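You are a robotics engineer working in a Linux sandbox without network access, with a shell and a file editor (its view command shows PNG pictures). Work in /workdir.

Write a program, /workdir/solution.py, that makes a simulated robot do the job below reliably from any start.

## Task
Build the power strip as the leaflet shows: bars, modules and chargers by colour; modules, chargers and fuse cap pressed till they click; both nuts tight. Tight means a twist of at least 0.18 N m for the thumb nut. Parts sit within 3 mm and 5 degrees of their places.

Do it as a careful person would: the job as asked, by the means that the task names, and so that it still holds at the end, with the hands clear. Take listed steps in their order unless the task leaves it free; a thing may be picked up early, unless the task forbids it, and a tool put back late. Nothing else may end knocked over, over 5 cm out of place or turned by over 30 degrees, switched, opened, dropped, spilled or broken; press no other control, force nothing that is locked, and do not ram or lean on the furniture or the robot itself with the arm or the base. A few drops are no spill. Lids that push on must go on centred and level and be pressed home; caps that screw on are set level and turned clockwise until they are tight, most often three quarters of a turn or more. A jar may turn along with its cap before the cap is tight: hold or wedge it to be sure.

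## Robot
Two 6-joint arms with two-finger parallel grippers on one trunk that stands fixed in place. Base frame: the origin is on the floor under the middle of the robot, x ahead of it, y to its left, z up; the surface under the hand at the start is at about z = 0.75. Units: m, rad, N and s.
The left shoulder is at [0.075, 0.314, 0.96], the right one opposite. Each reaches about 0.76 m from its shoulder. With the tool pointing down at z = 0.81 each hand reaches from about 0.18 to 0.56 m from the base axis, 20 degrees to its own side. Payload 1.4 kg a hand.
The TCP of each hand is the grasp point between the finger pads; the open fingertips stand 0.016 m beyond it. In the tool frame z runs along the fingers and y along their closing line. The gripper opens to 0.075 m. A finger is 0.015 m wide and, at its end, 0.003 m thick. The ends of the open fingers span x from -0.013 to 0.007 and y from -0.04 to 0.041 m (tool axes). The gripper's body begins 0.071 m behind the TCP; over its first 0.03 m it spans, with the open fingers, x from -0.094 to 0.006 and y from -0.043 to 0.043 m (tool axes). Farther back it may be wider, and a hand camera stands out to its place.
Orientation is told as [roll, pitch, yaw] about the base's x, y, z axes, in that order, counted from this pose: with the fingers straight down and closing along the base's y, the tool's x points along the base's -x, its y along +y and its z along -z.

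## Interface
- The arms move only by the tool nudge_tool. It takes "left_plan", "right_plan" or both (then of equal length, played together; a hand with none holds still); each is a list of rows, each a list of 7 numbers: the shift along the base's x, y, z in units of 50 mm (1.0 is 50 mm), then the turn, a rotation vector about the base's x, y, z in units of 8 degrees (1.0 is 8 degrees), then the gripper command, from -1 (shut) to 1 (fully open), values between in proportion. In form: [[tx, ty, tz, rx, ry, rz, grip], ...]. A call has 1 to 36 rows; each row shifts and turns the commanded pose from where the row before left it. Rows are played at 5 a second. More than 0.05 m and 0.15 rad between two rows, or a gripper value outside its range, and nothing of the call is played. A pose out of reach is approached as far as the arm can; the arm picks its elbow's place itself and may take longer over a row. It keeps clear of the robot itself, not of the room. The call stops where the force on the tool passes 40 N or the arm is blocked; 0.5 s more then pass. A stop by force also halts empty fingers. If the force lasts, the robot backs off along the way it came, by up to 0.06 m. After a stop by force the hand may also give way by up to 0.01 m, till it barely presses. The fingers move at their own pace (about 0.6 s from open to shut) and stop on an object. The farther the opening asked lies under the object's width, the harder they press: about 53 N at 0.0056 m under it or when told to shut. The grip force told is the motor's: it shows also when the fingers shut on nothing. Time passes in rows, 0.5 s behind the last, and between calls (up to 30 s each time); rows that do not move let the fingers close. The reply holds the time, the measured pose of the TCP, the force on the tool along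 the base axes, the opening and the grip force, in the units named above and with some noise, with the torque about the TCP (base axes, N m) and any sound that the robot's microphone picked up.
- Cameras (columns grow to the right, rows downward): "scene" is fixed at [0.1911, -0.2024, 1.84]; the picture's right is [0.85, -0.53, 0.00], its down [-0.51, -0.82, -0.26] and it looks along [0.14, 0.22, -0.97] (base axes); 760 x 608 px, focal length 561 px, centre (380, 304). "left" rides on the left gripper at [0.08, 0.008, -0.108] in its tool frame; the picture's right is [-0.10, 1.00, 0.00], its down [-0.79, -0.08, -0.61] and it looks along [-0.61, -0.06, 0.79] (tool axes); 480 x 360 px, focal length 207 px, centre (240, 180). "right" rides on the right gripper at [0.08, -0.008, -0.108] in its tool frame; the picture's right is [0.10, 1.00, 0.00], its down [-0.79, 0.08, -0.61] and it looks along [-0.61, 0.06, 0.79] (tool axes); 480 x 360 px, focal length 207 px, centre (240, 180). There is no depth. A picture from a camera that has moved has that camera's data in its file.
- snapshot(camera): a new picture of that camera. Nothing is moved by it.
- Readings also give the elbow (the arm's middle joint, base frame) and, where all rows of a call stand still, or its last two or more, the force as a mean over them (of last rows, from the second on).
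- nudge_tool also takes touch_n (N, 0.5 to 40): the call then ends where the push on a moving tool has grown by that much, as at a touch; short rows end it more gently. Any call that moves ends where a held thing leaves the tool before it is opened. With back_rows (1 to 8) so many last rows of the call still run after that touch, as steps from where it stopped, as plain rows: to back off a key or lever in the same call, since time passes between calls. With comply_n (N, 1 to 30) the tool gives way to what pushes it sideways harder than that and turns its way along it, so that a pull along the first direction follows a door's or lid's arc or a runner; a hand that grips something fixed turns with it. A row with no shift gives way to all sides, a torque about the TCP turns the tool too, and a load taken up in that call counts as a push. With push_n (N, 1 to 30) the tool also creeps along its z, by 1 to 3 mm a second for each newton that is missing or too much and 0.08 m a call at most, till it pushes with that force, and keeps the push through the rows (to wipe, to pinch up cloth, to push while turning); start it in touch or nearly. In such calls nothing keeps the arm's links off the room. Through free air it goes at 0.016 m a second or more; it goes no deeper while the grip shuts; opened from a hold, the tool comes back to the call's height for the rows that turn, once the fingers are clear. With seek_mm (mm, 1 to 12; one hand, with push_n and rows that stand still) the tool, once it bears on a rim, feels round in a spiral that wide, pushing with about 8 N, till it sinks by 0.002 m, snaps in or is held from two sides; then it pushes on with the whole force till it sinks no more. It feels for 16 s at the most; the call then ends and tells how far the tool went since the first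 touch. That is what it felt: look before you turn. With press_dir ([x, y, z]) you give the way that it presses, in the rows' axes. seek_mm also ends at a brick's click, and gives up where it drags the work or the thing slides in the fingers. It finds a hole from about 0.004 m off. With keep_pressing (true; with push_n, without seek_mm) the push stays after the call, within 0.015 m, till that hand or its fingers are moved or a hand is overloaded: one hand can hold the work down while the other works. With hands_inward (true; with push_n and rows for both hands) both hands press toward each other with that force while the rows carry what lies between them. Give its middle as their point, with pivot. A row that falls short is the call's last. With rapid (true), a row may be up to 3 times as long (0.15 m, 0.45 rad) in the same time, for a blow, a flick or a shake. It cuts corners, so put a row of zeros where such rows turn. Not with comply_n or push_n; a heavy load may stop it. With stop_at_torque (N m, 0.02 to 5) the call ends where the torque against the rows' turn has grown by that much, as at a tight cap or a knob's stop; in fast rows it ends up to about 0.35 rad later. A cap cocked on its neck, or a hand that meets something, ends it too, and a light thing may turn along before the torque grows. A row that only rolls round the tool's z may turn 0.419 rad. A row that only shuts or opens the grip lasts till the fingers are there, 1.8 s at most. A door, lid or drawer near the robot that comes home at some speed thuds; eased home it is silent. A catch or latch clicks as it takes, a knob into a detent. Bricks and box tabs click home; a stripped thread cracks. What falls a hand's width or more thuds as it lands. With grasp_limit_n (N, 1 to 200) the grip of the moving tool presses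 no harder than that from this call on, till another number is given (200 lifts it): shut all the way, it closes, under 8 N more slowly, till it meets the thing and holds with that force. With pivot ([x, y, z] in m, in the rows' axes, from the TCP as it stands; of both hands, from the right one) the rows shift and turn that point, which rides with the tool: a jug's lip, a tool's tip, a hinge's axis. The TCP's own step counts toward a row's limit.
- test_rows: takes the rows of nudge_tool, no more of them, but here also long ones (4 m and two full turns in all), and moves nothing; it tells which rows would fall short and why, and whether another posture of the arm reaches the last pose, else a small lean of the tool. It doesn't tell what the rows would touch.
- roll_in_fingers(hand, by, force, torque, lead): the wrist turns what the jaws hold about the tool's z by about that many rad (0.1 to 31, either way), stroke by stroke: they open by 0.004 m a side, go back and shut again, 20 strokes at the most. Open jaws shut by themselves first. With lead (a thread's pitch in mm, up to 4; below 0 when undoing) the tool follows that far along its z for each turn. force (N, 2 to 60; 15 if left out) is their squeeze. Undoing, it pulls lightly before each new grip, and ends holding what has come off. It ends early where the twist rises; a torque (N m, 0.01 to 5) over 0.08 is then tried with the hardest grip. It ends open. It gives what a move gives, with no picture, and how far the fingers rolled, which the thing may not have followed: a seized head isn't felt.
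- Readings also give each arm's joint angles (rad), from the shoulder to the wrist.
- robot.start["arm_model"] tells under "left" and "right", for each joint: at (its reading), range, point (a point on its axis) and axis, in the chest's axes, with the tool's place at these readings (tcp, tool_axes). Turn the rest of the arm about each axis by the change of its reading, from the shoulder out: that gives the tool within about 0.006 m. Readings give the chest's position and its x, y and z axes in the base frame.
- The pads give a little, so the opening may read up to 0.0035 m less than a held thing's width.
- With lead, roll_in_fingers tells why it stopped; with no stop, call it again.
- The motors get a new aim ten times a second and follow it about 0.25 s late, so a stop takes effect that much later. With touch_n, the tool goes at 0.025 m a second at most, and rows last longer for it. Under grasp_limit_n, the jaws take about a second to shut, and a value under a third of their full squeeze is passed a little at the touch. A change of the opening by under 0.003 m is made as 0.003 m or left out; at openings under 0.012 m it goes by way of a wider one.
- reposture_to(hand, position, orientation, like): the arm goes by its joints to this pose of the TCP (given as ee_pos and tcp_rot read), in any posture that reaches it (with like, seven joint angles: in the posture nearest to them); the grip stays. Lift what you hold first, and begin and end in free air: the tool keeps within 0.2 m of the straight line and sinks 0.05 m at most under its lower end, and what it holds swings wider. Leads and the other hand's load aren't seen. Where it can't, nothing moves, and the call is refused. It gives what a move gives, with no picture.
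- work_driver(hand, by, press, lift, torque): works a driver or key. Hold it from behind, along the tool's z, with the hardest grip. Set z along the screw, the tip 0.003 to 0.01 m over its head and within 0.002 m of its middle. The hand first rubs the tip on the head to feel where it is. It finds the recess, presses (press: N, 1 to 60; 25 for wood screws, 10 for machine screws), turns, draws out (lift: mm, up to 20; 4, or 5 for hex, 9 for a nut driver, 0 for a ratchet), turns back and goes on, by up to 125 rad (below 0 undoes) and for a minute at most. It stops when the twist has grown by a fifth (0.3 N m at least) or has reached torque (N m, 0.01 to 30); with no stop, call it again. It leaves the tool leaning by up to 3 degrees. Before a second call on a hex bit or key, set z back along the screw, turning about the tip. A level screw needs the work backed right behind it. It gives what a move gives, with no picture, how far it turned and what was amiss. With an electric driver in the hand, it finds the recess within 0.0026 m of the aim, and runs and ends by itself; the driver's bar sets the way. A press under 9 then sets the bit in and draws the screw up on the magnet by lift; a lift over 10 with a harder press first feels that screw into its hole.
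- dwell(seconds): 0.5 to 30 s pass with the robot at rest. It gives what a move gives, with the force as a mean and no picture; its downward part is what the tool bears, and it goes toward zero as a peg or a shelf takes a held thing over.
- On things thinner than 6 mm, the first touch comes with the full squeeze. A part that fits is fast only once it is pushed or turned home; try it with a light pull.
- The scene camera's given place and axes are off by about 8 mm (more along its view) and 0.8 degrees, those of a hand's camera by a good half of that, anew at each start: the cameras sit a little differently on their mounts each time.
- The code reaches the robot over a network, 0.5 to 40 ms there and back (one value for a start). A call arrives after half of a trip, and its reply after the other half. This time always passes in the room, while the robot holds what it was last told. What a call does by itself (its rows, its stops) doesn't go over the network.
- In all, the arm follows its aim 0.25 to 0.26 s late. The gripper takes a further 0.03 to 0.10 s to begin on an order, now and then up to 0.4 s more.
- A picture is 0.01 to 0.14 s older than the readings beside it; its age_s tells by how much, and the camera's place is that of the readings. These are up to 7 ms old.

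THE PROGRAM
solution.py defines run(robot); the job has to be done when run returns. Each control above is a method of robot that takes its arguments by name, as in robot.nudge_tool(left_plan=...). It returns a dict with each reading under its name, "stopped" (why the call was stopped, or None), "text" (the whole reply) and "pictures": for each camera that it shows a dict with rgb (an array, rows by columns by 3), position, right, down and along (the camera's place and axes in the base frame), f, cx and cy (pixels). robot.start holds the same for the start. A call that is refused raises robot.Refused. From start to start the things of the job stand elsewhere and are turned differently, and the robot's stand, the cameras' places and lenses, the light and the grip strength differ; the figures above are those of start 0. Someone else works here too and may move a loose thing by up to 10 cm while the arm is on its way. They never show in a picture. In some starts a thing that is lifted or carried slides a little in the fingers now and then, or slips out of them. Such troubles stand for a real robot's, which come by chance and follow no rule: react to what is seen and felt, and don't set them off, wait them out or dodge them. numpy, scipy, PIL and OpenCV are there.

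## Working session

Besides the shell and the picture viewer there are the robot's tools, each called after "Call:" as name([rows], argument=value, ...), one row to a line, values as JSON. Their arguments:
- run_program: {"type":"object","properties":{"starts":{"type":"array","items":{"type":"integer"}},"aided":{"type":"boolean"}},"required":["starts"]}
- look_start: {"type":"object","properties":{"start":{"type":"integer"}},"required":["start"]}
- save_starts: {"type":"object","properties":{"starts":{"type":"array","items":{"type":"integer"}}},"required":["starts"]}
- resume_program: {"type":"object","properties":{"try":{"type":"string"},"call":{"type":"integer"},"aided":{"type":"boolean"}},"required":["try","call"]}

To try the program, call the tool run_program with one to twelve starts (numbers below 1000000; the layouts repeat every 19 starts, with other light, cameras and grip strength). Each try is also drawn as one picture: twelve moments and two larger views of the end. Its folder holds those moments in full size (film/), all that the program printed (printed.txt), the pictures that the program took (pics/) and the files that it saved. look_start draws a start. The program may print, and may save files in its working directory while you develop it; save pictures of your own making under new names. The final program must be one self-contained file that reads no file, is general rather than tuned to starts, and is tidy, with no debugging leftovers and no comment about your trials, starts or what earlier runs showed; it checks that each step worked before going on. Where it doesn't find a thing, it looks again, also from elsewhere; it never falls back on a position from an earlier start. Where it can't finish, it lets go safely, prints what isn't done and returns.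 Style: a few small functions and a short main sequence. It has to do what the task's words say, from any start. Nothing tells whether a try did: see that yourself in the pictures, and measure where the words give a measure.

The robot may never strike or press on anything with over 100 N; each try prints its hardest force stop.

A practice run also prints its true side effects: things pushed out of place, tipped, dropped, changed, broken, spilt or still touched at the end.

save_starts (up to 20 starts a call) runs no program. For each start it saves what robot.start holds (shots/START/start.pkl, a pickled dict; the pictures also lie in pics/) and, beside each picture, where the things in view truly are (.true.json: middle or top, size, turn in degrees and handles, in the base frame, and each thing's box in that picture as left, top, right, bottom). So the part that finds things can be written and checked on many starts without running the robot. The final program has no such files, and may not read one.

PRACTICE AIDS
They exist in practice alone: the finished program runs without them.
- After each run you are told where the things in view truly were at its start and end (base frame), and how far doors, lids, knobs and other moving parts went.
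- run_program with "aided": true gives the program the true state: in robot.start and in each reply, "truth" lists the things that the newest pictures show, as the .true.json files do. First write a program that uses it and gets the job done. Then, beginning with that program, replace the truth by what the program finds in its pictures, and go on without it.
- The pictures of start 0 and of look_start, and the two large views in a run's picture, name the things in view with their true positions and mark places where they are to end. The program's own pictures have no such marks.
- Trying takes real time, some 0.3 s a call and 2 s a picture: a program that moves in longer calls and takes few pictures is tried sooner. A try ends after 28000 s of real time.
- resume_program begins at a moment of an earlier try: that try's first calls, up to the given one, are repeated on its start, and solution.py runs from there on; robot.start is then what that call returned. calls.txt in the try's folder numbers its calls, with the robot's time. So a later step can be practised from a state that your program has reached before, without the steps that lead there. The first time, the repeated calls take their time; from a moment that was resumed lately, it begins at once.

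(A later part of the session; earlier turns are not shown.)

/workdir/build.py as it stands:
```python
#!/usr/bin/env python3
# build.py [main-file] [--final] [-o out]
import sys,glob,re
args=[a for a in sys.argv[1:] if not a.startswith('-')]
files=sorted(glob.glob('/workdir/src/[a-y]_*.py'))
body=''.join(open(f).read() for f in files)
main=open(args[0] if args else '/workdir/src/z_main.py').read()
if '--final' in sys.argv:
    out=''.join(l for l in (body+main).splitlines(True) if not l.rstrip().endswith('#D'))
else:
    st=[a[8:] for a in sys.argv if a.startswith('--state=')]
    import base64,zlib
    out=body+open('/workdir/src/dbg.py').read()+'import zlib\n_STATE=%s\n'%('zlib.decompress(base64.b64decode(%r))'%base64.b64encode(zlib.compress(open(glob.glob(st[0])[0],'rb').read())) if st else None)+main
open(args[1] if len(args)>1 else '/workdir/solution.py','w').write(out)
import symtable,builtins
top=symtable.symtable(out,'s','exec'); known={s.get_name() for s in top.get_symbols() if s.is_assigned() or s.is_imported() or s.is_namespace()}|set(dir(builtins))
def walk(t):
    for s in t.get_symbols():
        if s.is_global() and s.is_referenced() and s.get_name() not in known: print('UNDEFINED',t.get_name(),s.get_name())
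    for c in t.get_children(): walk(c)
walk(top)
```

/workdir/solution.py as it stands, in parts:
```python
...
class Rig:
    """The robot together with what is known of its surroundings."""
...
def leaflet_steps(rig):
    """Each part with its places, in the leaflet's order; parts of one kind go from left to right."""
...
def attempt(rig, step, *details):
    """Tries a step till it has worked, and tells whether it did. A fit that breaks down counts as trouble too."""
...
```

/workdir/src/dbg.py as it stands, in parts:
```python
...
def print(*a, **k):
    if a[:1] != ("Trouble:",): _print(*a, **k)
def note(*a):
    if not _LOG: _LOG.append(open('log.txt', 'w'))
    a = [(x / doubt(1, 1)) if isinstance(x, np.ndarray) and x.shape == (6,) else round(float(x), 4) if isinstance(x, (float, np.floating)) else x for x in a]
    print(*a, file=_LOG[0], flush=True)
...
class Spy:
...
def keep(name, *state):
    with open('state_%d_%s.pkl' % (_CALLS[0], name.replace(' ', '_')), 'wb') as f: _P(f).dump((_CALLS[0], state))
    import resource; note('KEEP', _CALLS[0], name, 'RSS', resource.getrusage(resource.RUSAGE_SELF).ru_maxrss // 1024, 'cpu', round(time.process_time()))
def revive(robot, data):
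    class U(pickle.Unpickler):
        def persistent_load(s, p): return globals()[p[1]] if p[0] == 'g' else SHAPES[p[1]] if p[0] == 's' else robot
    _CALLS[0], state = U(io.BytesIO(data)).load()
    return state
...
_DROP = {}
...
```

```bash
cd /workdir; sed -n '/def inject/,/^def [a-z]*(.*):$/p' src/dbg.py | head -50; for s in 40 45 48; do echo "== $s"; grep -E "^DROP|TROUBLE|FAILED" runs/070_start$s/log.txt | tail -22 | cut -c1-150 | uniq -c; done; echo; grep -c "PRESSED False 34" runs/0{4,5,6,7}*/log.txt | grep -v ":0"
```

```text
def inject(rig, arm, part, T):
    rng = _DROP.get('rng')
    if not rng or part.kind not in _DROP['kinds'] or part.failed or rng.random() > _DROP['p']: return
    park(rig, rig.other(arm)); joints = route(rig.world, arm, T)
    k = int(rng.integers(2, 10))
    aims = [arm.aim]
    for q in joints[:k + 2]: aims += lerp(aims[-1], moved(forward(arm.side, q), arm.trim), 0.049, 0.149)
    steps = [gap(b, a) for a, b in zip(aims, aims[1:])]
    if len(steps) > 30: rig.send(arm, steps[:-30][:36]); steps = steps[-30:]
    rows = [[*map(float, s / doubt(50, 8)), -1.0 if i < len(steps) - 3 else float(min(2 * (arm.held_width + 0.006) / OPEN - 1, 1))] for i, s in enumerate(steps)]
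    rig.world.read(rig.robot.nudge_tool(**{arm.name + '_plan': rows})); arm.aim = aims[-1]
    rig.grip(arm, 0)
    note('DROP', part.name, k, len(joints), part.where()[:3, 3] * 1e3, 'on chassis', (inv(rig.chassis.where()) @ part.where())[:3, 3] * 1e3, arm.width)
    rig.robot.snapshot(camera='scene'); told(part); rig.view(arm); told(part)
    raise Trouble('dropped')
== 40
      1 TROUBLE grey module: dropped 
      1 DROP white module 9 30 [372.5 193.3 809.4] on chassis [-223.3   -2.8   59.5] 0.0
      1 TROUBLE white module: dropped 
      1 DROP blue module 6 32 [436.9 147.5 811.3] on chassis [-174.4   59.1   61.5] 0.0
      1 TROUBLE blue module: dropped 
      1 DROP green module 7 33 [503.8 317.7 792.5] on chassis [-340.5  134.6   42.7] 0.0
      1 TROUBLE green module: dropped 
      1 DROP end block 7 37 [ 412.6 -188.   838.3] on chassis [160.5  18.1  88.4] 0.0
      1 TROUBLE end block: dropped 
      1 TROUBLE end block: it does not go in 
      1 DROP end block 3 23 [ 356.6 -420.3  797.8] on chassis [389.6 -49.8  47.8] 0.0
      1 TROUBLE end block: dropped 
      1 DROP face plate 9 13 [376.8 -37.1 857.7] on chassis [  8.2 -10.8 107.9] 0.0
      1 TROUBLE face plate: dropped 
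      7 TROUBLE face plate: no hand can bring it to its place 
      1 FAILED face plate
== 45
      1 TROUBLE end block: dropped 
      1 DROP end block 2 27 [ 354.6 -394.9  788.9] on chassis [-455.9   15.9   38.9] 0.0
      1 TROUBLE end block: dropped 
      1 TROUBLE end block: it does not go in 
      1 DROP face plate 2 15 [261.4  55.8 853.8] on chassis [  1.1  68.4 103.9] 0.0
      1 TROUBLE face plate: dropped 
      1 DROP blue charger 6 39 [ 352.9 -197.5  826. ] on chassis [-258.9   -0.8   76.1] 0.0
      1 TROUBLE blue charger: dropped 
      1 TROUBLE blue charger: no hand can bring it to its place 
      1 DROP red charger 6 43 [ 371.5 -362.1  794.2] on chassis [-424.9   -4.9   44.3] 0.0
      1 TROUBLE red charger: dropped 
      1 DROP white charger 8 41 [ 370.  -340.1  800.8] on chassis [-403.1   -5.8   51. ] 0.0
      1 TROUBLE white charger: dropped 
      8 TROUBLE blue charger: no hand can bring it to its place 
      1 FAILED blue charger
== 48
      1 DROP white charger 2 27 [ 418.4 -222.2  797. ] on chassis [339.  -86.5  47. ] 0.0
      1 TROUBLE white charger: dropped 
      1 TROUBLE white charger: it does not go in 
      1 TROUBLE white charger: it is not where it was 
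      1 TROUBLE white charger: no hand can bring it to its place 
      1 DROP red charger 8 23 [449.9 -39.5 833.7] on chassis [159.1 -45.8  83.8] 0.0
      1 TROUBLE red charger: dropped 
      3 TROUBLE red charger: it does not go in 
      1 FAILED red charger
      1 DROP blue charger 5 31 [396.5 -99.9 810. ] on chassis [ 216.8 -102.5   60.2] 0.0
      1 TROUBLE blue charger: dropped 
      3 TROUBLE white charger: the fingers did not close on it 
      1 TROUBLE white charger: it is not where it was 
      4 TROUBLE white charger: the fingers did not close on it 
      1 FAILED white charger

runs/041_start153/log.txt:7
runs/041_start164/log.txt:11
runs/041_start165/log.txt:1
runs/044_start152/log.txt:5
runs/044_start161/log.txt:3
runs/047_start214/log.txt:4
runs/063_start235/log.txt:1
runs/063_start236/log.txt:1
runs/063_start237/log.txt:1
runs/065_start260/log.txt:2
runs/065_start267/log.txt:2
runs/070_start50/log.txt:13
```

```bash
cd /workdir && cat src/j_survey.py src/f_world.py
```

```text
# ---------------------------------------------------------------- looking around

# Where the left hand looks from (x, y, z, yaw, pitch); the right hand mirrors it.
LOOKOUTS = [(0.29, 0.46, 0.93, 0, -6), (0.43, 0.46, 0.93, 10, 6), (0.55, 0.42, 0.93, 10, 20), (0.53, 0.22, 0.93, 0, 14),
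            (0.41, 0.29, 0.93, 0, 0), (0.29, 0.26, 0.93, 0, -6), (0.32, 0.08, 0.94, 0, -4), (0.46, 0.08, 0.94, -10, 10)]
PARKED = (0.26, 0.48, 0.95, 20, 0)
KIT = ["deck", "face plate", "red module", "blue module", "green module", "black module", "grey module",
       "end block", "end block", "brown bar", "green bar", "blue bar", "fuse cap", "leaflet", "thumb nut", "thumb nut",
       "white module", "red charger", "blue charger", "charger holder", "fuse holder", "fuse", "white charger"]
RANDOM = np.random.default_rng(0)


def lookout(arm, x, y, z, yaw, pitch):
    return hand_pose([x, arm.side * y, z], arm.side * yaw, pitch)


def other_lookouts():
    return LOOKOUTS + RANDOM.uniform(-1, 1, (len(LOOKOUTS), 5)) * (0.02, 0.03, 0.02, 20, 0) - (0, 0, 0.01, 0, 0)


def find_chassis(rig, arm, views):
    """Finds the chassis in one arm's views, which also measures that arm's errors."""
    world, chassis = rig.world, rig.chassis
    for view in views[::-1]:
        before = world.saved()
        for _, T in likely_poses(world, [view], chassis.shape, *usual_rests(chassis))[:1]:
            if chassis not in world.parts:
                world.put(chassis, None, T, doubt((50, 50, 0.1), (0.02, 0.02, 20)))
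            world.hint(arm, chassis, T, doubt(7, 4))
            others = [other for other in views if other is not view]
            if (world.see(arm, view, chassis) or 0) > 0.55 and agreement(world, others, chassis, 9) > 0.6:
                return True
        world.restore(before)
    return False


def survey(rig, arm, places):
    """Looks over one half of the table, and measures the hand camera's place and the arm's errors on the way."""
    views = []
    for place, opening in zip(places, [OPEN, 0.055, 0.035, 0.015] * 2):
        arm.opening = opening
        rig.swing(arm, lookout(arm, *place), rest=2)
        views.append((rig.view(arm), arm.width))
    arm.mount, views = fit_mount(views, arm.mount)[0], [view for view, _ in views]
    with rig.world.looking_back():
        if not find_chassis(rig, arm, views):
            raise Trouble("the chassis was not found")
    (x, y), share = rig.chassis.where()[:2, 3], 1
    for ahead, aside, *rest in ((-0.03, 0.10, 0.88, -80, 10), (-0.05, 0.02, 0.90, -130, 5), (-0.03, 0.12, 0.88, 45, 5)):
        T = lookout(arm, min(x + ahead, 0.47), max(y * arm.side + aside, 0.06), *rest)
        if joint_room(arm.joints_for(T)) > 0:
            rig.swing(arm, T, rest=2)
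            views.append(rig.view(arm))
            share = rig.world.see(arm, views[-1], rig.chassis) or share
    if share < 0.5:
        raise Trouble("the chassis is not where it was")
    rig.swing(arm, lookout(arm, *PARKED))
    return views


def holder_guesses(world, holder):
    """Where the chargers' holder may be, to judge by those that stand in it."""
    standing = [part.where() for part in world.parts if part.kind == "charger" and part.where()[2, 2] > 0.9]
    return [(pose([*T[:2, 3], TABLE]) @ turned(Z, heading(T[:3, 0])) @ shifted(x), lying_doubt(holder, 4, 15))
            for T in standing for x in (-58, 0, 58)]


def find_fuse(rig, views, fuse, region):
    """Finds the fuse by its holder."""
    holder = rig.kit[KIT.index("fuse holder")]
    if holder in rig.world.parts and not fuse.failed or identify(rig, views, holder, region):
        rig.world.put(fuse, holder, shifted(z=3), doubt(0.3, 1))
    return fuse in rig.world.parts


def identify(rig, views, part, region=True, hunches=()):
    """Finds a part of the kit in the views, by a search of a region of the table or at one of the hunches."""
    world, region = rig.world, beside(rig.chassis) & region
    world.forget(part)
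    with world.looking_back():
        if part.name == "leaflet":
            return find_leaflet(world, views, part)
        if part.name == "fuse":
            if not part.dropped or len(part.failed) % 4 == 2:
                return find_fuse(rig, views, part, region)
            part.shape = FALLEN_FUSE
        if part.name == "charger holder" and settle_on(world, views, part, holder_guesses(world, part)):
            return True
        guesses = [*hunches, *guesses_in(world, views, part, usual_rests(part), region, lying_doubt(part, 6, 10))]
        if part.failed:
            guesses += guesses_in(world, views, part, fallen_rests(part), region, lying_doubt(part, 6, 10, 6))
            guesses += leaning_on(rig.chassis, part)
        if not part.dropped:
            return settle_on(world, views, part, guesses)
        on_top = [raised(fallen_rests(part)[0], height) for height in (0.016, 0.045) if part.kind != "fuse"]
        guesses += guesses_in(world, views, part, on_top, region, doubt(6, 6), masked=False)
        return settle_on(world, views, part, with_tumbles(world, views, part, guesses), 0.3)


def take_stock(rig):
    """Measures both arms and finds the parts of the kit."""
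    places = other_lookouts() if rig.kit else LOOKOUTS
    rig.world.restore(rig.blank)
    rig.kit = [rig.world.add(name) for name in KIT]
    for arm in rig.arms:
        rig.swing(arm, lookout(arm, *PARKED))
    views = [view for arm in rig.arms for view in survey(rig, arm, places)]
    for part in rig.kit * 2:
        if part not in rig.world.parts:
            identify(rig, views, part)
    rig.spots = [part.where()[:2, 3] for part in rig.world.parts if part.kind in ("module", "block")]


# ---------------------------------------------------------------- what is known

class Part:
    """A thing, with its pose on its parent: the table (None), the chassis or an arm."""

    def __init__(self, name):
        self.name, self.kind, self.shape = name, name.split()[-1], SHAPES[name]
        self.parent, self.local, self.slot, self.measured_in = None, np.eye(4), None, None
        self.long, self.homes, self.taken, self.seat, self.failed = self.shape.high[0] > 0.06, [], np.eye(4), None, []
        self.inspected, self.dropped, self.fitted, self.stuck, self.strokes = False, False, False, 0, 0

    @property
    def proof(self):
        """The share of its edges that has to show; less for pale things."""
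        return 0.35 if self.name.startswith("white") or self.shape is FALLEN_FUSE else 0.5

    def where(self):
        return self.parent.where() @ self.local if self.parent else self.local

    def tipped(self):
        return abs(self.where()[2, 2]) < 0.5

    def fallen(self):
        return self.kind in FALLEN_HOLDS and tilt(self.where()) > 35

    def slopes(self, count):
        above = self.parent.where() if self.parent else np.eye(4)
        slopes = carried(above, self.where()) @ self.parent.slopes(count) if self.parent else np.zeros((6, count))
        slopes[:, self.slot] = both(above[:3, :3])
        return slopes

    def absorb(self, step):
        self.local = moved(self.local, step)


class World:
    """A Kalman filter over the errors of both arms and the poses of all parts."""

    def __init__(self, start):
        self.cov, self.parts = np.zeros((0, 0)), []
        self.arms = [self.enrol(Arm(name, start), Arm.ERRORS) for name in ("left", "right")]

    def enrol(self, item, spread):
        item.slot = len(self.cov) + np.arange(len(spread))
        self.cov = np.pad(self.cov, (0, len(spread)))
        self.cov[item.slot, item.slot] = spread ** 2
        return item

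    def add(self, name):
        return self.enrol(Part(name), np.zeros(6))

    def loosen(self, item, spread, keep=1.0):
        """Makes a part's pose, or an arm's passing error, less certain by standard deviations or by a covariance."""
        slot = item.slot[-6:]
        self.cov[slot] *= keep
        self.cov[:, slot] *= keep
        self.cov[np.ix_(slot, slot)] += np.diag(spread ** 2) if spread.ndim == 1 else spread

    def put(self, part, parent, local, spread):
        self.forget(part)
        self.parts.append(part)
        part.parent, part.local, part.measured_in = parent, local, None
        self.loosen(part, spread, keep=0)

    def forget(self, part):
        self.parts = [other for other in self.parts if other is not part]

    def relative(self, part, frame, offset=np.eye(4)):
        """A part's pose seen from a frame (an arm, a part or the table), and its slopes over the filter's state."""
        origin, T, slopes = frame.where() if frame else np.eye(4), part.where(), part.slopes(len(self.cov))
        if frame:
            slopes = slopes - carried(origin, T) @ frame.slopes(len(self.cov))
        return inv(origin @ offset) @ T, both((origin @ offset)[:3, :3].T) @ slopes

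    def attach(self, part, parent, spread):
        change = np.eye(len(self.cov))
        part.local, change[part.slot] = self.relative(part, parent)
        part.parent, part.measured_in, self.cov = parent, None, change @ self.cov @ change.T
        self.loosen(part, spread)

    def correct(self, slopes, information, pull):
        gain = self.cov @ slopes.T @ np.linalg.inv(np.eye(6) + information @ slopes @ self.cov @ slopes.T)
        self.cov = self.cov - gain @ information @ slopes @ self.cov
        self.cov = (self.cov + self.cov.T) / 2
        for item in self.arms + self.parts:
            item.absorb((gain @ pull)[item.slot])

    def expect(self, part, local, spread):
        """Takes in that a part must lie near this pose on its parent."""
        self.correct(np.eye(len(self.cov))[part.slot], np.diag(spread ** -2), gap(local, part.local) / spread ** 2)

    def read(self, reply):
        for arm in self.arms:
            before, force = arm.reading, arm.force
            arm.read(reply)
            way = size(gap(arm.reading, before) * [1, 1, 1, 0.2, 0.2, 0.2]) + abs(arm.force[2] - force[2]) * MM
            keep = np.exp(-way / 0.08)
            arm.error[-6:] *= keep
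            self.loosen(arm, Arm.ERRORS[-6:] * np.sqrt(1 - keep ** 2 + min(way / (5 * MM), 0.3)), keep)

    def saved(self):
        return self.cov.copy(), [arm.error.copy() for arm in self.arms], [(p, p.parent, p.local) for p in self.parts]

    def restore(self, saved):
        self.cov, self.parts = saved[0].copy(), [part for part, _, _ in saved[2]]
        for arm, error in zip(self.arms, saved[1]):
            arm.error = error.copy()
        for part, parent, local in saved[2]:
            part.parent, part.local = parent, local

    def postures(self):
        return [(arm.reading, arm.q, arm.play, arm.width) for arm in self.arms]

    def recall(self, postures):
        """Sets the arms as they stood at another moment, to use a picture from then."""
        for arm, posture in zip(self.arms, postures):
            arm.reading, arm.q, arm.play, arm.width = posture
            arm.error[-6:] = 0
            self.loosen(arm, Arm.ERRORS[-6:], keep=0)

    @contextmanager
    def looking_back(self):
        now = self.postures()
        try:
            yield
        finally:
            self.recall(now)

    def hint(self, arm, part, T, spread):
        """Takes in that a part shows near T as reckoned by this arm."""
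        local, slopes = self.relative(part, arm)
        self.correct(slopes, np.diag(spread ** -2), gap(inv(arm.where()) @ T, local) / spread ** 2)

    def scene(self, camera, without=None):
        """All shapes with their poses in a camera's frame."""
        robot = [(shape, arm.where() @ T) for arm in self.arms for shape, T in arm.hand()] + [(CHEST, np.eye(4))]
        return [(shape, inv(camera) @ T) for shape, T in robot + [(p.shape, p.where()) for p in self.parts if p is not without]]

    def see(self, arm, view, part, slips=()):
        """Updates a part from a picture and gives the share of its edges found; None where it is out of sight.

        Slips are covariances of further ways it may have moved, taken on only where they fit the picture clearly better."""
        T, slopes = self.relative(part, arm, arm.mount)
        others = self.scene(arm.where() @ arm.mount, part)
        edges = visible_edges(view, part.shape, T, others)
        if len(edges.points) < min(len(part.shape.points) / 30, 60):
            return None
        spread, own = slopes @ self.cov @ slopes.T, slopes[:, part.slot]
        range_error = T[:3, 3] * size(T[:3, 3]) / view.focal / np.ptp(part.shape.body, axis=0).max()
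        floor = np.diag(doubt(0.12, 0.04) ** 2) + np.pad(np.outer(range_error, range_error), (0, 3))
        steady, share, evidence = fit_shape(view, part.shape, T, spread + floor, others)
        taken = np.zeros(6)
        for slip in slips if share < 0.85 else ():
            slipped, other, found = fit_shape(view, part.shape, T, spread + floor + own @ slip @ own.T, others)
            shift = ((view.pixels(apply(slipped, edges.points)) - view.pixels(apply(steady, edges.points))) * edges.across).sum(1)
            if other > share + 0.08 and (part.parent is None or share < part.proof or np.abs(shift).max() > 2):
                share, evidence, taken = other, found, slip
        if share >= part.proof and (part.measured_in is not arm or taken.any()):
            part.measured_in = arm if part.parent is arm else part.measured_in
            self.loosen(part, taken)
            soften = np.linalg.inv(np.eye(6) + evidence[0] @ floor)
            self.correct(slopes, soften @ evidence[0], soften @ evidence[1])
        note("see", arm.name, part.name, len(edges.points), round(share, 2), taken.any(), gap(self.relative(part, arm, arm.mount)[0], T))  #D
        return share
```

```bash
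cd /workdir && cat > exp/m_drop5.py <<'EOF'
def tighten(rig, nut): pass
def run(robot):
    robot = Spy(robot)
    try:
        if _STATE: rig, = revive(robot, _STATE)
        else:
            rig = Rig(robot); assert attempt(rig, take_stock); rig.steps = [s for s in leaflet_steps(rig) if s[0].kind in ('nut', 'fuse', 'cap', 'deck') or s[0].name == 'black module']; keep('stock', rig)
            rng = np.random.default_rng(int(robot.start['pictures']['scene']['rgb'].sum()))
            _DROP.update(rng=rng, p=1.0, kinds=('nut', 'fuse', 'cap'))
        bad = 0
        while rig.steps and bad < 3:
            if not attempt(rig, install_next, rig.steps):
                part = rig.steps.pop(0)[0]; bad += 1 + 3 * (part.kind in ('deck', 'plate'))
                print('FAILED', part.name); note('FAILED', part.name); attempt(rig, withdraw)
        attempt(rig, withdraw)
    except Exception as e:
        import traceback; note(traceback.format_exc()); print('EXC', repr(e)[:200])
    __import__('sys').stdout.flush(); __import__('sys').tracebacklimit = 0; raise SystemError('experiment')
EOF
python3 build.py exp/m_drop5.py solution.py && wc -l solution.py; for r in 063_start235 063_start236 063_start237 065_start260 065_start267; do echo == $r; grep -E "=====|PRESSED False 34|PRESSED True" runs/$r/log.txt | grep -B1 -A1 "False 34" | cut -c1-100; done
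```

```text
2207 solution.py
== 063_start235
===== install fuse cap
PRESSED False 34 [ 1.3 -1.   4.4 -0.7  0.4 -0.7]
PRESSED True 22 [-0.1 -0.5  0.4 -0.6  0.3  0.5]
== 063_start236
===== install fuse cap
PRESSED False 34 [-0.9 -0.4  4.  -1.4 -0.6  0.3]
PRESSED True 14 [-0.3 -0.5  0.6 -0.3  0.4  0. ]
== 063_start237
===== install fuse cap
PRESSED False 34 [ 0.5  0.9  1.   1.1 -0.7 -0.1]
PRESSED True 14 [ 0.1  0.8  0.   0.  -0.2  0. ]
== 065_start260
===== install red charger
PRESSED False 34 [-1.1 -0.6 14.8  2.6  2.   0.7]
PRESSED False 34 [ 0.3  0.6 14.1 -0.5  0.2  0.1]
PRESSED True 29 [-1.  -2.  -1.3 -0.1  1.2 -0. ]
== 065_start267
===== install red module
PRESSED False 34 [ 1.2 -0.3  1.2  0.7 -0.9 -1.1]
PRESSED False 34 [ 1.   0.2  0.1 -0.1 -0.4 -0.7]
PRESSED True 22 [-0.4 -0.1 -1.2 -1.  -0.3 -0.1]
```

Call:
run_program(starts=[57,58,59,61,63,64,66,68,71,74], aided=true)

```text
start 57: the program crashed; ended at 3086 s after 1307 calls; force stops 0; side effects: none; picture: runs/071_start57/film.png
truly, at the start (base frame, m): strip chassis middle [0.388, 0.122, 0.784], turned -87.0 degrees; brown bus bar middle [0.576, 0.296, 0.759], turned -89.0 degrees; green bus bar middle [0.529, 0.314, 0.761], turned -87.0 degrees; blue bus bar middle [0.463, 0.31, 0.761], turned -87.0 degrees; module deck middle [0.517, -0.082, 0.766], turned -87.0 degrees; face plate middle [0.284, 0.111, 0.764], turned -86.0 degrees; end block middle [0.284, -0.13, 0.76], turned -94.0 degrees; end block middle [0.309, -0.353, 0.76], turned -137.0 degrees; cartridge fuse middle [0.398, 0.457, 0.769], turned -87.0 degrees; fuse module middle [0.312, 0.491, 0.766], turned -101.0 degrees; lamp module middle [0.322, 0.386, 0.765], turned -96.0 degrees; white socket module middle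 [0.217, 0.502, 0.764], turned 0.0 degrees; red socket module middle [0.403, 0.379, 0.764], turned -71.0 degrees; blue socket module middle [0.247, 0.415, 0.764], turned 38.0 degrees; usb module middle [0.317, 0.575, 0.764], turned 4.0 degrees; thumb nut middle [0.26, -0.281, 0.758], turned 48.0 degrees
truly, at the end (base frame, m): strip chassis middle [0.388, 0.122, 0.784], turned -87.0 degrees; brown bus bar middle [0.576, 0.296, 0.759], turned -89.0 degrees; green bus bar middle [0.529, 0.314, 0.761], turned -87.0 degrees; blue bus bar middle [0.463, 0.31, 0.761], turned -87.0 degrees; module deck middle [0.388, 0.123, 0.782], turned -87.0 degrees; face plate middle [0.284, 0.111, 0.764], turned -86.0 degrees; end block middle [0.284, -0.13, 0.76], turned -94.0 degrees; end block middle [0.309, -0.353, 0.76], turned -137.0 degrees; cartridge fuse middle [0.41, 0.394, 0.781], turned 9.0 degrees; fuse module middle [0.382, 0.247, 0.799], turned -87.0 degrees; lamp module middle [0.322, 0.386, 0.765], turned -96.0 degrees; white socket module middle [0.217, 0.502, 0.764], turned 0.0 degrees; red socket module middle [0.403, 0.38, 0.764], turned -71.0 degrees; blue socket module middle [0.245, 0.417, 0.764], turned 35.0 degrees; usb module middle [0.317, 0.575, 0.764], turned 4.0 degrees; thumb nut middle [0.396, -0.05, 0.821], turned 108.0 degrees
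FAILED thumb nut
FAILED fuse
SystemError: experiment

start 58: the program crashed; ended at 2334 s after 1493 calls; force stops 0; side effects: none; picture: runs/071_start58/film.png
truly, at the start (base frame, m): strip chassis middle [0.538, -0.029, 0.784], turned -87.0 degrees; brown bus bar middle [0.646, 0.162, 0.761], turned -87.0 degrees; green bus bar middle [0.679, 0.164, 0.761], turned -87.0 degrees; blue bus bar middle [0.613, 0.16, 0.761], turned -87.0 degrees; module deck middle [0.669, -0.192, 0.766], turned -91.0 degrees; face plate middle [0.398, -0.034, 0.764], turned -84.0 degrees; end block middle [0.415, -0.278, 0.76], turned 153.0 degrees; end block middle [0.659, -0.435, 0.76], turned -161.0 degrees; cartridge fuse middle [0.548, 0.307, 0.769], turned -87.0 degrees; fuse module middle [0.436, 0.306, 0.766], turned -79.0 degrees; lamp module middle [0.477, 0.236, 0.765], turned -167.0 degrees; white socket module middle [0.453, 0.374, 0.764], turned -83.0 degrees; red socket module middle [0.546, 0.254, 0.764], turned -78.0 degrees; blue socket module middle [0.385, 0.213, 0.764], turned -64.0 degrees; usb module middle [0.531, 0.388, 0.764], turned -131.0 degrees; thumb nut middle [0.573, -0.317, 0.758], turned -107.0 degrees
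truly, at the end (base frame, m): strip chassis middle [0.538, -0.029, 0.784], turned -87.0 degrees; brown bus bar middle [0.646, 0.162, 0.761], turned -87.0 degrees; green bus bar middle [0.679, 0.164, 0.761], turned -87.0 degrees; blue bus bar middle [0.613, 0.16, 0.761], turned -87.0 degrees; module deck middle [0.538, -0.029, 0.782], turned -87.0 degrees; face plate middle [0.398, -0.034, 0.764], turned -84.0 degrees; end block middle [0.415, -0.278, 0.76], turned 153.0 degrees; end block middle [0.659, -0.435, 0.76], turned -161.0 degrees; cartridge fuse middle [0.555, 0.271, 0.794], turned -90.0 degrees; fuse module middle [0.532, 0.096, 0.799], turned -87.0 degrees; lamp module middle [0.477, 0.236, 0.765], turned -167.0 degrees; white socket module middle [0.453, 0.374, 0.764], turned -83.0 degrees; red socket module middle [0.546, 0.254, 0.764], turned -78.0 degrees; blue socket module middle [0.385, 0.213, 0.764], turned -64.0 degrees; usb module middle [0.531, 0.388, 0.764], turned -131.0 degrees; thumb nut middle [0.529, 0.143, 0.821], turned 107.0 degrees
FAILED thumb nut
FAILED fuse
SystemError: experiment

start 59: the program crashed; ended at 2765 s after 1692 calls; force stops 0; side effects: none; picture: runs/071_start59/film.png
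truly, at the start (base frame, m): strip chassis middle [0.388, -0.029, 0.784], turned -87.0 degrees; brown bus bar middle [0.496, 0.162, 0.761], turned -87.0 degrees; green bus bar middle [0.529, 0.164, 0.761], turned -87.0 degrees; blue bus bar middle [0.463, 0.16, 0.761], turned -87.0 degrees; module deck middle [0.541, -0.195, 0.766], turned -94.0 degrees; face plate middle [0.253, -0.08, 0.764], turned -82.0 degrees; end block middle [0.358, -0.256, 0.761], turned -93.0 degrees; end block middle [0.331, -0.453, 0.76], turned 4.0 degrees; fuse module middle [0.246, 0.267, 0.766], turned -74.0 degrees; lamp module middle [0.314, 0.272, 0.765], turned -81.0 degrees; white socket module middle [0.227, 0.366, 0.764], turned 22.0 degrees; red socket module middle [0.399, 0.227, 0.764], turned -87.0 degrees; blue socket module middle [0.248, 0.178, 0.764], turned 59.0 degrees; usb module middle [0.414, 0.467, 0.764], turned 73.0 degrees; thumb nut middle [0.296, -0.369, 0.758], turned -33.0 degrees; thumb nut middle [0.438, -0.291, 0.758], turned -173.0 degrees
truly, at the end (base frame, m): strip chassis middle [0.388, -0.029, 0.784], turned -87.0 degrees; brown bus bar middle [0.496, 0.162, 0.761], turned -87.0 degrees; green bus bar middle [0.529, 0.164, 0.761], turned -87.0 degrees; blue bus bar middle [0.463, 0.16, 0.761], turned -87.0 degrees; module deck middle [0.388, -0.028, 0.782], turned -87.0 degrees; face plate middle [0.253, -0.08, 0.764], turned -82.0 degrees; end block middle [0.356, -0.256, 0.761], turned -93.0 degrees; end block middle [0.331, -0.453, 0.76], turned 4.0 degrees; cartridge fuse middle [0.441, 0.281, 0.753], turned -33.0 degrees; fuse module middle [0.382, 0.097, 0.799], turned -87.0 degrees; lamp module middle [0.292, 0.355, 0.765], turned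 -80.0 degrees; white socket module middle [0.227, 0.366, 0.764], turned 22.0 degrees; red socket module middle [0.399, 0.227, 0.764], turned -87.0 degrees; blue socket module middle [0.248, 0.178, 0.764], turned 59.0 degrees; usb module middle [0.414, 0.467, 0.764], turned 73.0 degrees; thumb nut middle [0.396, -0.2, 0.821], turned -44.0 degrees
FAILED thumb nut
FAILED fuse
SystemError: experiment

start 61: the program crashed; ended at 706 s after 454 calls; force stops 0; side effects: none; picture: runs/071_start61/film.png
truly, at the start (base frame, m): strip chassis middle [0.384, 0.123, 0.784], turned -88.0 degrees; brown bus bar middle [0.496, 0.312, 0.761], turned -87.0 degrees; green bus bar middle [0.529, 0.314, 0.761], turned -87.0 degrees; blue bus bar middle [0.463, 0.31, 0.761], turned -87.0 degrees; module deck middle [0.56, -0.044, 0.766], turned -86.0 degrees; face plate middle [0.276, 0.113, 0.764], turned -84.0 degrees; end block middle [0.258, -0.125, 0.76], turned 9.0 degrees; end block middle [0.323, -0.195, 0.76], turned -4.0 degrees; cartridge fuse middle [0.398, 0.457, 0.769], turned -87.0 degrees; fuse module middle [0.318, 0.441, 0.766], turned -169.0 degrees; lamp module middle [0.325, 0.373, 0.765], turned -92.0 degrees; white socket module middle [0.219, 0.55, 0.764], turned 151.0 degrees; red socket module middle [0.399, 0.367, 0.764], turned -81.0 degrees; blue socket module middle [0.246, 0.394, 0.764], turned -170.0 degrees; usb module middle [0.471, 0.631, 0.764], turned -97.0 degrees; thumb nut middle [0.436, -0.174, 0.758], turned -150.0 degrees
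truly, at the end (base frame, m): strip chassis middle [0.384, 0.123, 0.784], turned -88.0 degrees; brown bus bar middle [0.496, 0.312, 0.761], turned -87.0 degrees; green bus bar middle [0.529, 0.314, 0.761], turned -87.0 degrees; blue bus bar middle [0.463, 0.31, 0.761], turned -87.0 degrees; module deck middle [0.384, 0.123, 0.782], turned -88.0 degrees; face plate middle [0.276, 0.113, 0.764], turned -84.0 degrees; end block middle [0.258, -0.125, 0.76], turned 9.0 degrees; end block middle [0.323, -0.195, 0.76], turned -4.0 degrees; fuse module middle [0.378, 0.248, 0.799], turned 92.0 degrees; lamp module middle [0.325, 0.373, 0.765], turned -92.0 degrees; white socket module middle [0.219, 0.55, 0.764], turned 151.0 degrees; red socket module middle [0.399, 0.367, 0.764], turned -81.0 degrees; blue socket module middle [0.246, 0.394, 0.764], turned -170.0 degrees; thumb nut middle [0.376, 0.295, 0.821], turned -73.0 degrees; thumb nut middle [0.391, -0.049, 0.821], turned -147.0 degrees; fuse cap middle [0.378, 0.248, 0.823], turned -43.0 degrees
SystemError: experiment

start 63: the program crashed; ended at 2367 s after 1474 calls; force stops 0; side effects: none; picture: runs/071_start63/film.png
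truly, at the start (base frame, m): strip chassis middle [0.438, 0.021, 0.784], turned -87.0 degrees; brown bus bar middle [0.546, 0.212, 0.761], turned -87.0 degrees; green bus bar middle [0.606, 0.211, 0.759], turned -89.0 degrees; blue bus bar middle [0.513, 0.21, 0.761], turned -87.0 degrees; module deck middle [0.557, -0.144, 0.766], turned -83.0 degrees; face plate middle [0.323, 0.015, 0.764], turned -87.0 degrees; end block middle [0.451, -0.485, 0.76], turned -149.0 degrees; end block middle [0.305, -0.223, 0.76], turned -1.0 degrees; cartridge fuse middle [0.448, 0.357, 0.769], turned -87.0 degrees; fuse module middle [0.356, 0.341, 0.766], turned -71.0 degrees; lamp module middle [0.388, 0.265, 0.765], turned -84.0 degrees; white socket module middle [0.336, 0.429, 0.764], turned -20.0 degrees; red socket module middle [0.452, 0.285, 0.764], turned -81.0 degrees; blue socket module middle [0.289, 0.273, 0.764], turned -93.0 degrees; usb module middle [0.308, 0.506, 0.764], turned 92.0 degrees; thumb nut middle [0.529, -0.38, 0.758], turned 32.0 degrees
truly, at the end (base frame, m): 
FAILED thumb nut
FAILED fuse
SystemError: experiment

start 64: the program crashed; ended at 1320 s after 664 calls; force stops 0; side effects: none; picture: runs/071_start64/film.png
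truly, at the start (base frame, m): strip chassis middle [0.329, 0.059, 0.784], turned 95.0 degrees; brown bus bar middle [0.446, 0.262, 0.761], turned -87.0 degrees; green bus bar middle [0.508, 0.271, 0.751], turned -84.0 degrees; blue bus bar middle [0.413, 0.26, 0.761], turned -87.0 degrees; module deck middle [0.468, -0.128, 0.766], turned -90.0 degrees; face plate middle [0.205, 0.063, 0.764], turned -84.0 degrees; end block middle [0.411, -0.397, 0.76], turned 22.0 degrees; end block middle [0.33, -0.439, 0.76], turned -177.0 degrees; cartridge fuse middle [0.348, 0.407, 0.769], turned -87.0 degrees; fuse module middle [0.279, 0.428, 0.766], turned -88.0 degrees; lamp module middle [0.287, 0.339, 0.765], turned -89.0 degrees; white socket module middle [0.184, 0.451, 0.764], turned -32.0 degrees; red socket module middle [0.35, 0.302, 0.764], turned 4.0 degrees; blue socket module middle [0.189, 0.339, 0.764], turned -72.0 degrees; usb module middle [0.416, 0.461, 0.764], turned -100.0 degrees; thumb nut middle [0.381, -0.219, 0.758], turned -110.0 degrees
truly, at the end (base frame, m): strip chassis middle [0.329, 0.059, 0.784], turned 95.0 degrees; brown bus bar middle [0.446, 0.262, 0.761], turned -87.0 degrees; green bus bar middle [0.508, 0.271, 0.751], turned -84.0 degrees; blue bus bar middle [0.413, 0.26, 0.761], turned -87.0 degrees; module deck middle [0.329, 0.059, 0.782], turned 95.0 degrees; face plate middle [0.205, 0.063, 0.764], turned -84.0 degrees; end block middle [0.411, -0.397, 0.76], turned 22.0 degrees; end block middle [0.33, -0.439, 0.76], turned -177.0 degrees; fuse module middle [0.34, -0.066, 0.799], turned 95.0 degrees; lamp module middle [0.287, 0.339, 0.765], turned -89.0 degrees; white socket module middle [0.184, 0.451, 0.764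], turned -32.0 degrees; red socket module middle [0.35, 0.302, 0.764], turned 4.0 degrees; blue socket module middle [0.189, 0.339, 0.764], turned -72.0 degrees; usb module middle [0.416, 0.461, 0.764], turned -100.0 degrees; thumb nut middle [0.314, 0.23, 0.821], turned -55.0 degrees; thumb nut middle [0.344, -0.112, 0.821], turned -39.0 degrees
FAILED fuse
SystemError: experiment

start 66: the program crashed; ended at 2180 s after 1337 calls; force stops 0; side effects: none; picture: runs/071_start66/film.png
truly, at the start (base frame, m): strip chassis middle [0.476, 0.035, 0.784], turned -87.0 degrees; brown bus bar middle [0.596, 0.212, 0.761], turned -87.0 degrees; green bus bar middle [0.636, 0.21, 0.761], turned -87.0 degrees; blue bus bar middle [0.563, 0.21, 0.761], turned -87.0 degrees; module deck middle [0.624, -0.187, 0.766], turned -91.0 degrees; face plate middle [0.373, 0.015, 0.764], turned -87.0 degrees; end block middle [0.377, -0.221, 0.76], turned -59.0 degrees; end block middle [0.372, -0.405, 0.76], turned -64.0 degrees; fuse module middle [0.387, 0.356, 0.766], turned -93.0 degrees; lamp module middle [0.425, 0.292, 0.765], turned -88.0 degrees; white socket module middle [0.442, 0.433, 0.764], turned 121.0 degrees; red socket module middle [0.505, 0.311, 0.765], turned 74.0 degrees; blue socket module middle [0.355, 0.273, 0.764], turned -95.0 degrees; usb module middle [0.573, 0.496, 0.764], turned 81.0 degrees; thumb nut middle [0.542, -0.282, 0.758], turned 87.0 degrees; thumb nut middle [0.515, -0.464, 0.758], turned 130.0 degrees
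truly, at the end (base frame, m): strip chassis middle [0.476, 0.035, 0.784], turned -87.0 degrees; brown bus bar middle [0.596, 0.212, 0.761], turned -87.0 degrees; green bus bar middle [0.636, 0.21, 0.761], turned -87.0 degrees; blue bus bar middle [0.563, 0.21, 0.761], turned -87.0 degrees; module deck middle [0.475, 0.036, 0.782], turned -87.0 degrees; face plate middle [0.373, 0.015, 0.764], turned -87.0 degrees; end block middle [0.377, -0.221, 0.76], turned -59.0 degrees; end block middle [0.372, -0.405, 0.76], turned -64.0 degrees; cartridge fuse middle [0.494, 0.265, 0.753], turned -175.0 degrees; fuse module middle [0.469, 0.161, 0.799], turned -87.0 degrees; lamp module middle [0.425, 0.292, 0.765], turned -88.0 degrees; white socket module middle [0.442, 0.433, 0.764], turned 121.0 degrees; red socket module middle [0.505, 0.311, 0.765], turned 74.0 degrees; blue socket module middle [0.355, 0.273, 0.764], turned -95.0 degrees; usb module middle [0.573, 0.496, 0.764], turned 81.0 degrees; thumb nut middle [0.528, -0.365, 0.758], turned -146.0 degrees
FAILED thumb nut
FAILED fuse
SystemError: experiment

start 68: the program crashed; ended at 2010 s after 1332 calls; force stops 0; side effects: none; picture: runs/071_start68/film.png
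truly, at the start (base frame, m): strip chassis middle [0.488, -0.029, 0.784], turned -87.0 degrees; brown bus bar middle [0.68, 0.112, 0.759], turned -88.0 degrees; green bus bar middle [0.629, 0.165, 0.761], turned -80.0 degrees; blue bus bar middle [0.563, 0.16, 0.761], turned -87.0 degrees; module deck middle [0.616, -0.274, 0.766], turned -84.0 degrees; face plate middle [0.347, -0.028, 0.764], turned -84.0 degrees; end block middle [0.368, -0.294, 0.76], turned -134.0 degrees; end block middle [0.424, -0.548, 0.76], turned -125.0 degrees; cartridge fuse middle [0.498, 0.307, 0.769], turned -87.0 degrees; fuse module middle [0.436, 0.329, 0.766], turned -80.0 degrees; lamp module middle [0.403, 0.233, 0.765], turned -87.0 degrees; white socket module middle [0.337, 0.323, 0.764], turned -88.0 degrees; red socket module middle [0.487, 0.21, 0.764], turned -87.0 degrees; blue socket module middle [0.34, 0.212, 0.764], turned -82.0 degrees; usb module middle [0.503, 0.438, 0.764], turned -11.0 degrees; thumb nut middle [0.526, -0.317, 0.758], turned -160.0 degrees
truly, at the end (base frame, m): strip chassis middle [0.488, -0.029, 0.784], turned -87.0 degrees; brown bus bar middle [0.68, 0.112, 0.759], turned -88.0 degrees; green bus bar middle [0.629, 0.165, 0.761], turned -80.0 degrees; blue bus bar middle [0.563, 0.16, 0.761], turned -87.0 degrees; module deck middle [0.488, -0.029, 0.782], turned -87.0 degrees; face plate middle [0.348, -0.031, 0.764], turned -84.0 degrees; end block middle [0.368, -0.294, 0.76], turned -134.0 degrees; end block middle [0.424, -0.548, 0.76], turned -125.0 degrees; cartridge fuse middle [0.505, 0.172, 0.766], turned -101.0 degrees; fuse module middle [0.482, 0.096, 0.799], turned -87.0 degrees; lamp module middle [0.403, 0.233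, 0.765], turned -87.0 degrees; white socket module middle [0.337, 0.323, 0.764], turned -88.0 degrees; red socket module middle [0.487, 0.21, 0.764], turned -87.0 degrees; blue socket module middle [0.34, 0.212, 0.764], turned -82.0 degrees; usb module middle [0.503, 0.438, 0.764], turned -11.0 degrees; thumb nut middle [0.497, -0.2, 0.821], turned -102.0 degrees
FAILED thumb nut
FAILED fuse
SystemError: experiment

start 71: the program crashed; ended at 1195 s after 714 calls; force stops 0; side effects: none; picture: runs/071_start71/film.png
truly, at the start (base frame, m): strip chassis middle [0.438, -0.079, 0.784], turned -87.0 degrees; brown bus bar middle [0.546, 0.112, 0.761], turned -87.0 degrees; green bus bar middle [0.6, 0.087, 0.76], turned -95.0 degrees; blue bus bar middle [0.513, 0.11, 0.761], turned -87.0 degrees; module deck middle [0.582, -0.284, 0.766], turned -89.0 degrees; face plate middle [0.309, -0.13, 0.764], turned -86.0 degrees; end block middle [0.333, -0.42, 0.76], turned -42.0 degrees; end block middle [0.325, -0.551, 0.76], turned 32.0 degrees; fuse module middle [0.306, 0.227, 0.766], turned -67.0 degrees; lamp module middle [0.385, 0.21, 0.765], turned -106.0 degrees; white socket module middle [0.292, 0.324, 0.764], turned 56.0 degrees; red socket module middle [0.452, 0.178, 0.764], turned 2.0 degrees; blue socket module middle [0.299, 0.116, 0.764], turned -112.0 degrees; usb module middle [0.42, 0.343, 0.764], turned -43.0 degrees; thumb nut middle [0.516, -0.558, 0.758], turned -10.0 degrees; thumb nut middle [0.426, -0.548, 0.758], turned -3.0 degrees
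truly, at the end (base frame, m): strip chassis middle [0.437, -0.079, 0.784], turned -87.0 degrees; brown bus bar middle [0.546, 0.112, 0.761], turned -87.0 degrees; green bus bar middle [0.6, 0.087, 0.76], turned -95.0 degrees; blue bus bar middle [0.513, 0.11, 0.761], turned -87.0 degrees; module deck middle [0.438, -0.079, 0.782], turned -87.0 degrees; face plate middle [0.309, -0.13, 0.764], turned -86.0 degrees; end block middle [0.333, -0.42, 0.76], turned -42.0 degrees; end block middle [0.325, -0.551, 0.76], turned 32.0 degrees; cartridge fuse middle [0.481, 0.231, 0.753], turned -92.0 degrees; fuse module middle [0.431, 0.046, 0.799], turned -87.0 degrees; lamp module middle [0.388, 0.213, 0.765], turned -106.0 degrees; white socket module middle [0.291, 0.324, 0.764], turned 57.0 degrees; red socket module middle [0.452, 0.178, 0.764], turned 2.0 degrees; blue socket module middle [0.299, 0.116, 0.764], turned -112.0 degrees; usb module middle [0.42, 0.343, 0.764], turned -43.0 degrees; thumb nut middle [0.446, -0.251, 0.821], turned -12.0 degrees
FAILED fuse
SystemError: experiment

start 74: the program crashed; ended at 1059 s after 591 calls; force stops 0; side effects: none; picture: runs/071_start74/film.png
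truly, at the start (base frame, m): strip chassis middle [0.388, -0.079, 0.784], turned -87.0 degrees; brown bus bar middle [0.496, 0.112, 0.761], turned -87.0 degrees; green bus bar middle [0.559, 0.079, 0.759], turned -94.0 degrees; blue bus bar middle [0.463, 0.11, 0.761], turned -87.0 degrees; module deck middle [0.516, -0.287, 0.766], turned -87.0 degrees; face plate middle [0.249, -0.086, 0.764], turned -84.0 degrees; end block middle [0.28, -0.406, 0.76], turned 104.0 degrees; end block middle [0.276, -0.544, 0.76], turned -1.0 degrees; cartridge fuse middle [0.398, 0.257, 0.769], turned -87.0 degrees; fuse module middle [0.44, 0.312, 0.766], turned 102.0 degrees; lamp module middle [0.328, 0.181, 0.765], turned -77.0 degrees; white socket module middle [0.224, 0.311, 0.764], turned 91.0 degrees; red socket module middle [0.395, 0.176, 0.764], turned -84.0 degrees; blue socket module middle [0.254, 0.187, 0.764], turned -97.0 degrees; usb module middle [0.25, 0.382, 0.764], turned 140.0 degrees; thumb nut middle [0.719, -0.216, 0.758], turned 177.0 degrees
truly, at the end (base frame, m): strip chassis middle [0.387, -0.079, 0.784], turned -87.0 degrees; brown bus bar middle [0.496, 0.112, 0.761], turned -87.0 degrees; green bus bar middle [0.559, 0.079, 0.759], turned -94.0 degrees; blue bus bar middle [0.463, 0.11, 0.761], turned -87.0 degrees; module deck middle [0.388, -0.079, 0.782], turned -87.0 degrees; face plate middle [0.252, -0.086, 0.764], turned -86.0 degrees; end block middle [0.28, -0.406, 0.76], turned 104.0 degrees; end block middle [0.276, -0.544, 0.76], turned -1.0 degrees; cartridge fuse middle [0.44, 0.142, 0.753], turned -154.0 degrees; fuse module middle [0.381, 0.046, 0.799], turned 93.0 degrees; lamp module middle [0.328, 0.181, 0.765],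 turned -77.0 degrees; white socket module middle [0.224, 0.311, 0.764], turned 91.0 degrees; red socket module middle [0.395, 0.176, 0.764], turned -84.0 degrees; blue socket module middle [0.254, 0.187, 0.764], turned -97.0 degrees; usb module middle [0.25, 0.382, 0.764], turned 140.0 degrees; thumb nut middle [0.378, 0.093, 0.821], turned -178.0 degrees
FAILED fuse
SystemError: experiment
```

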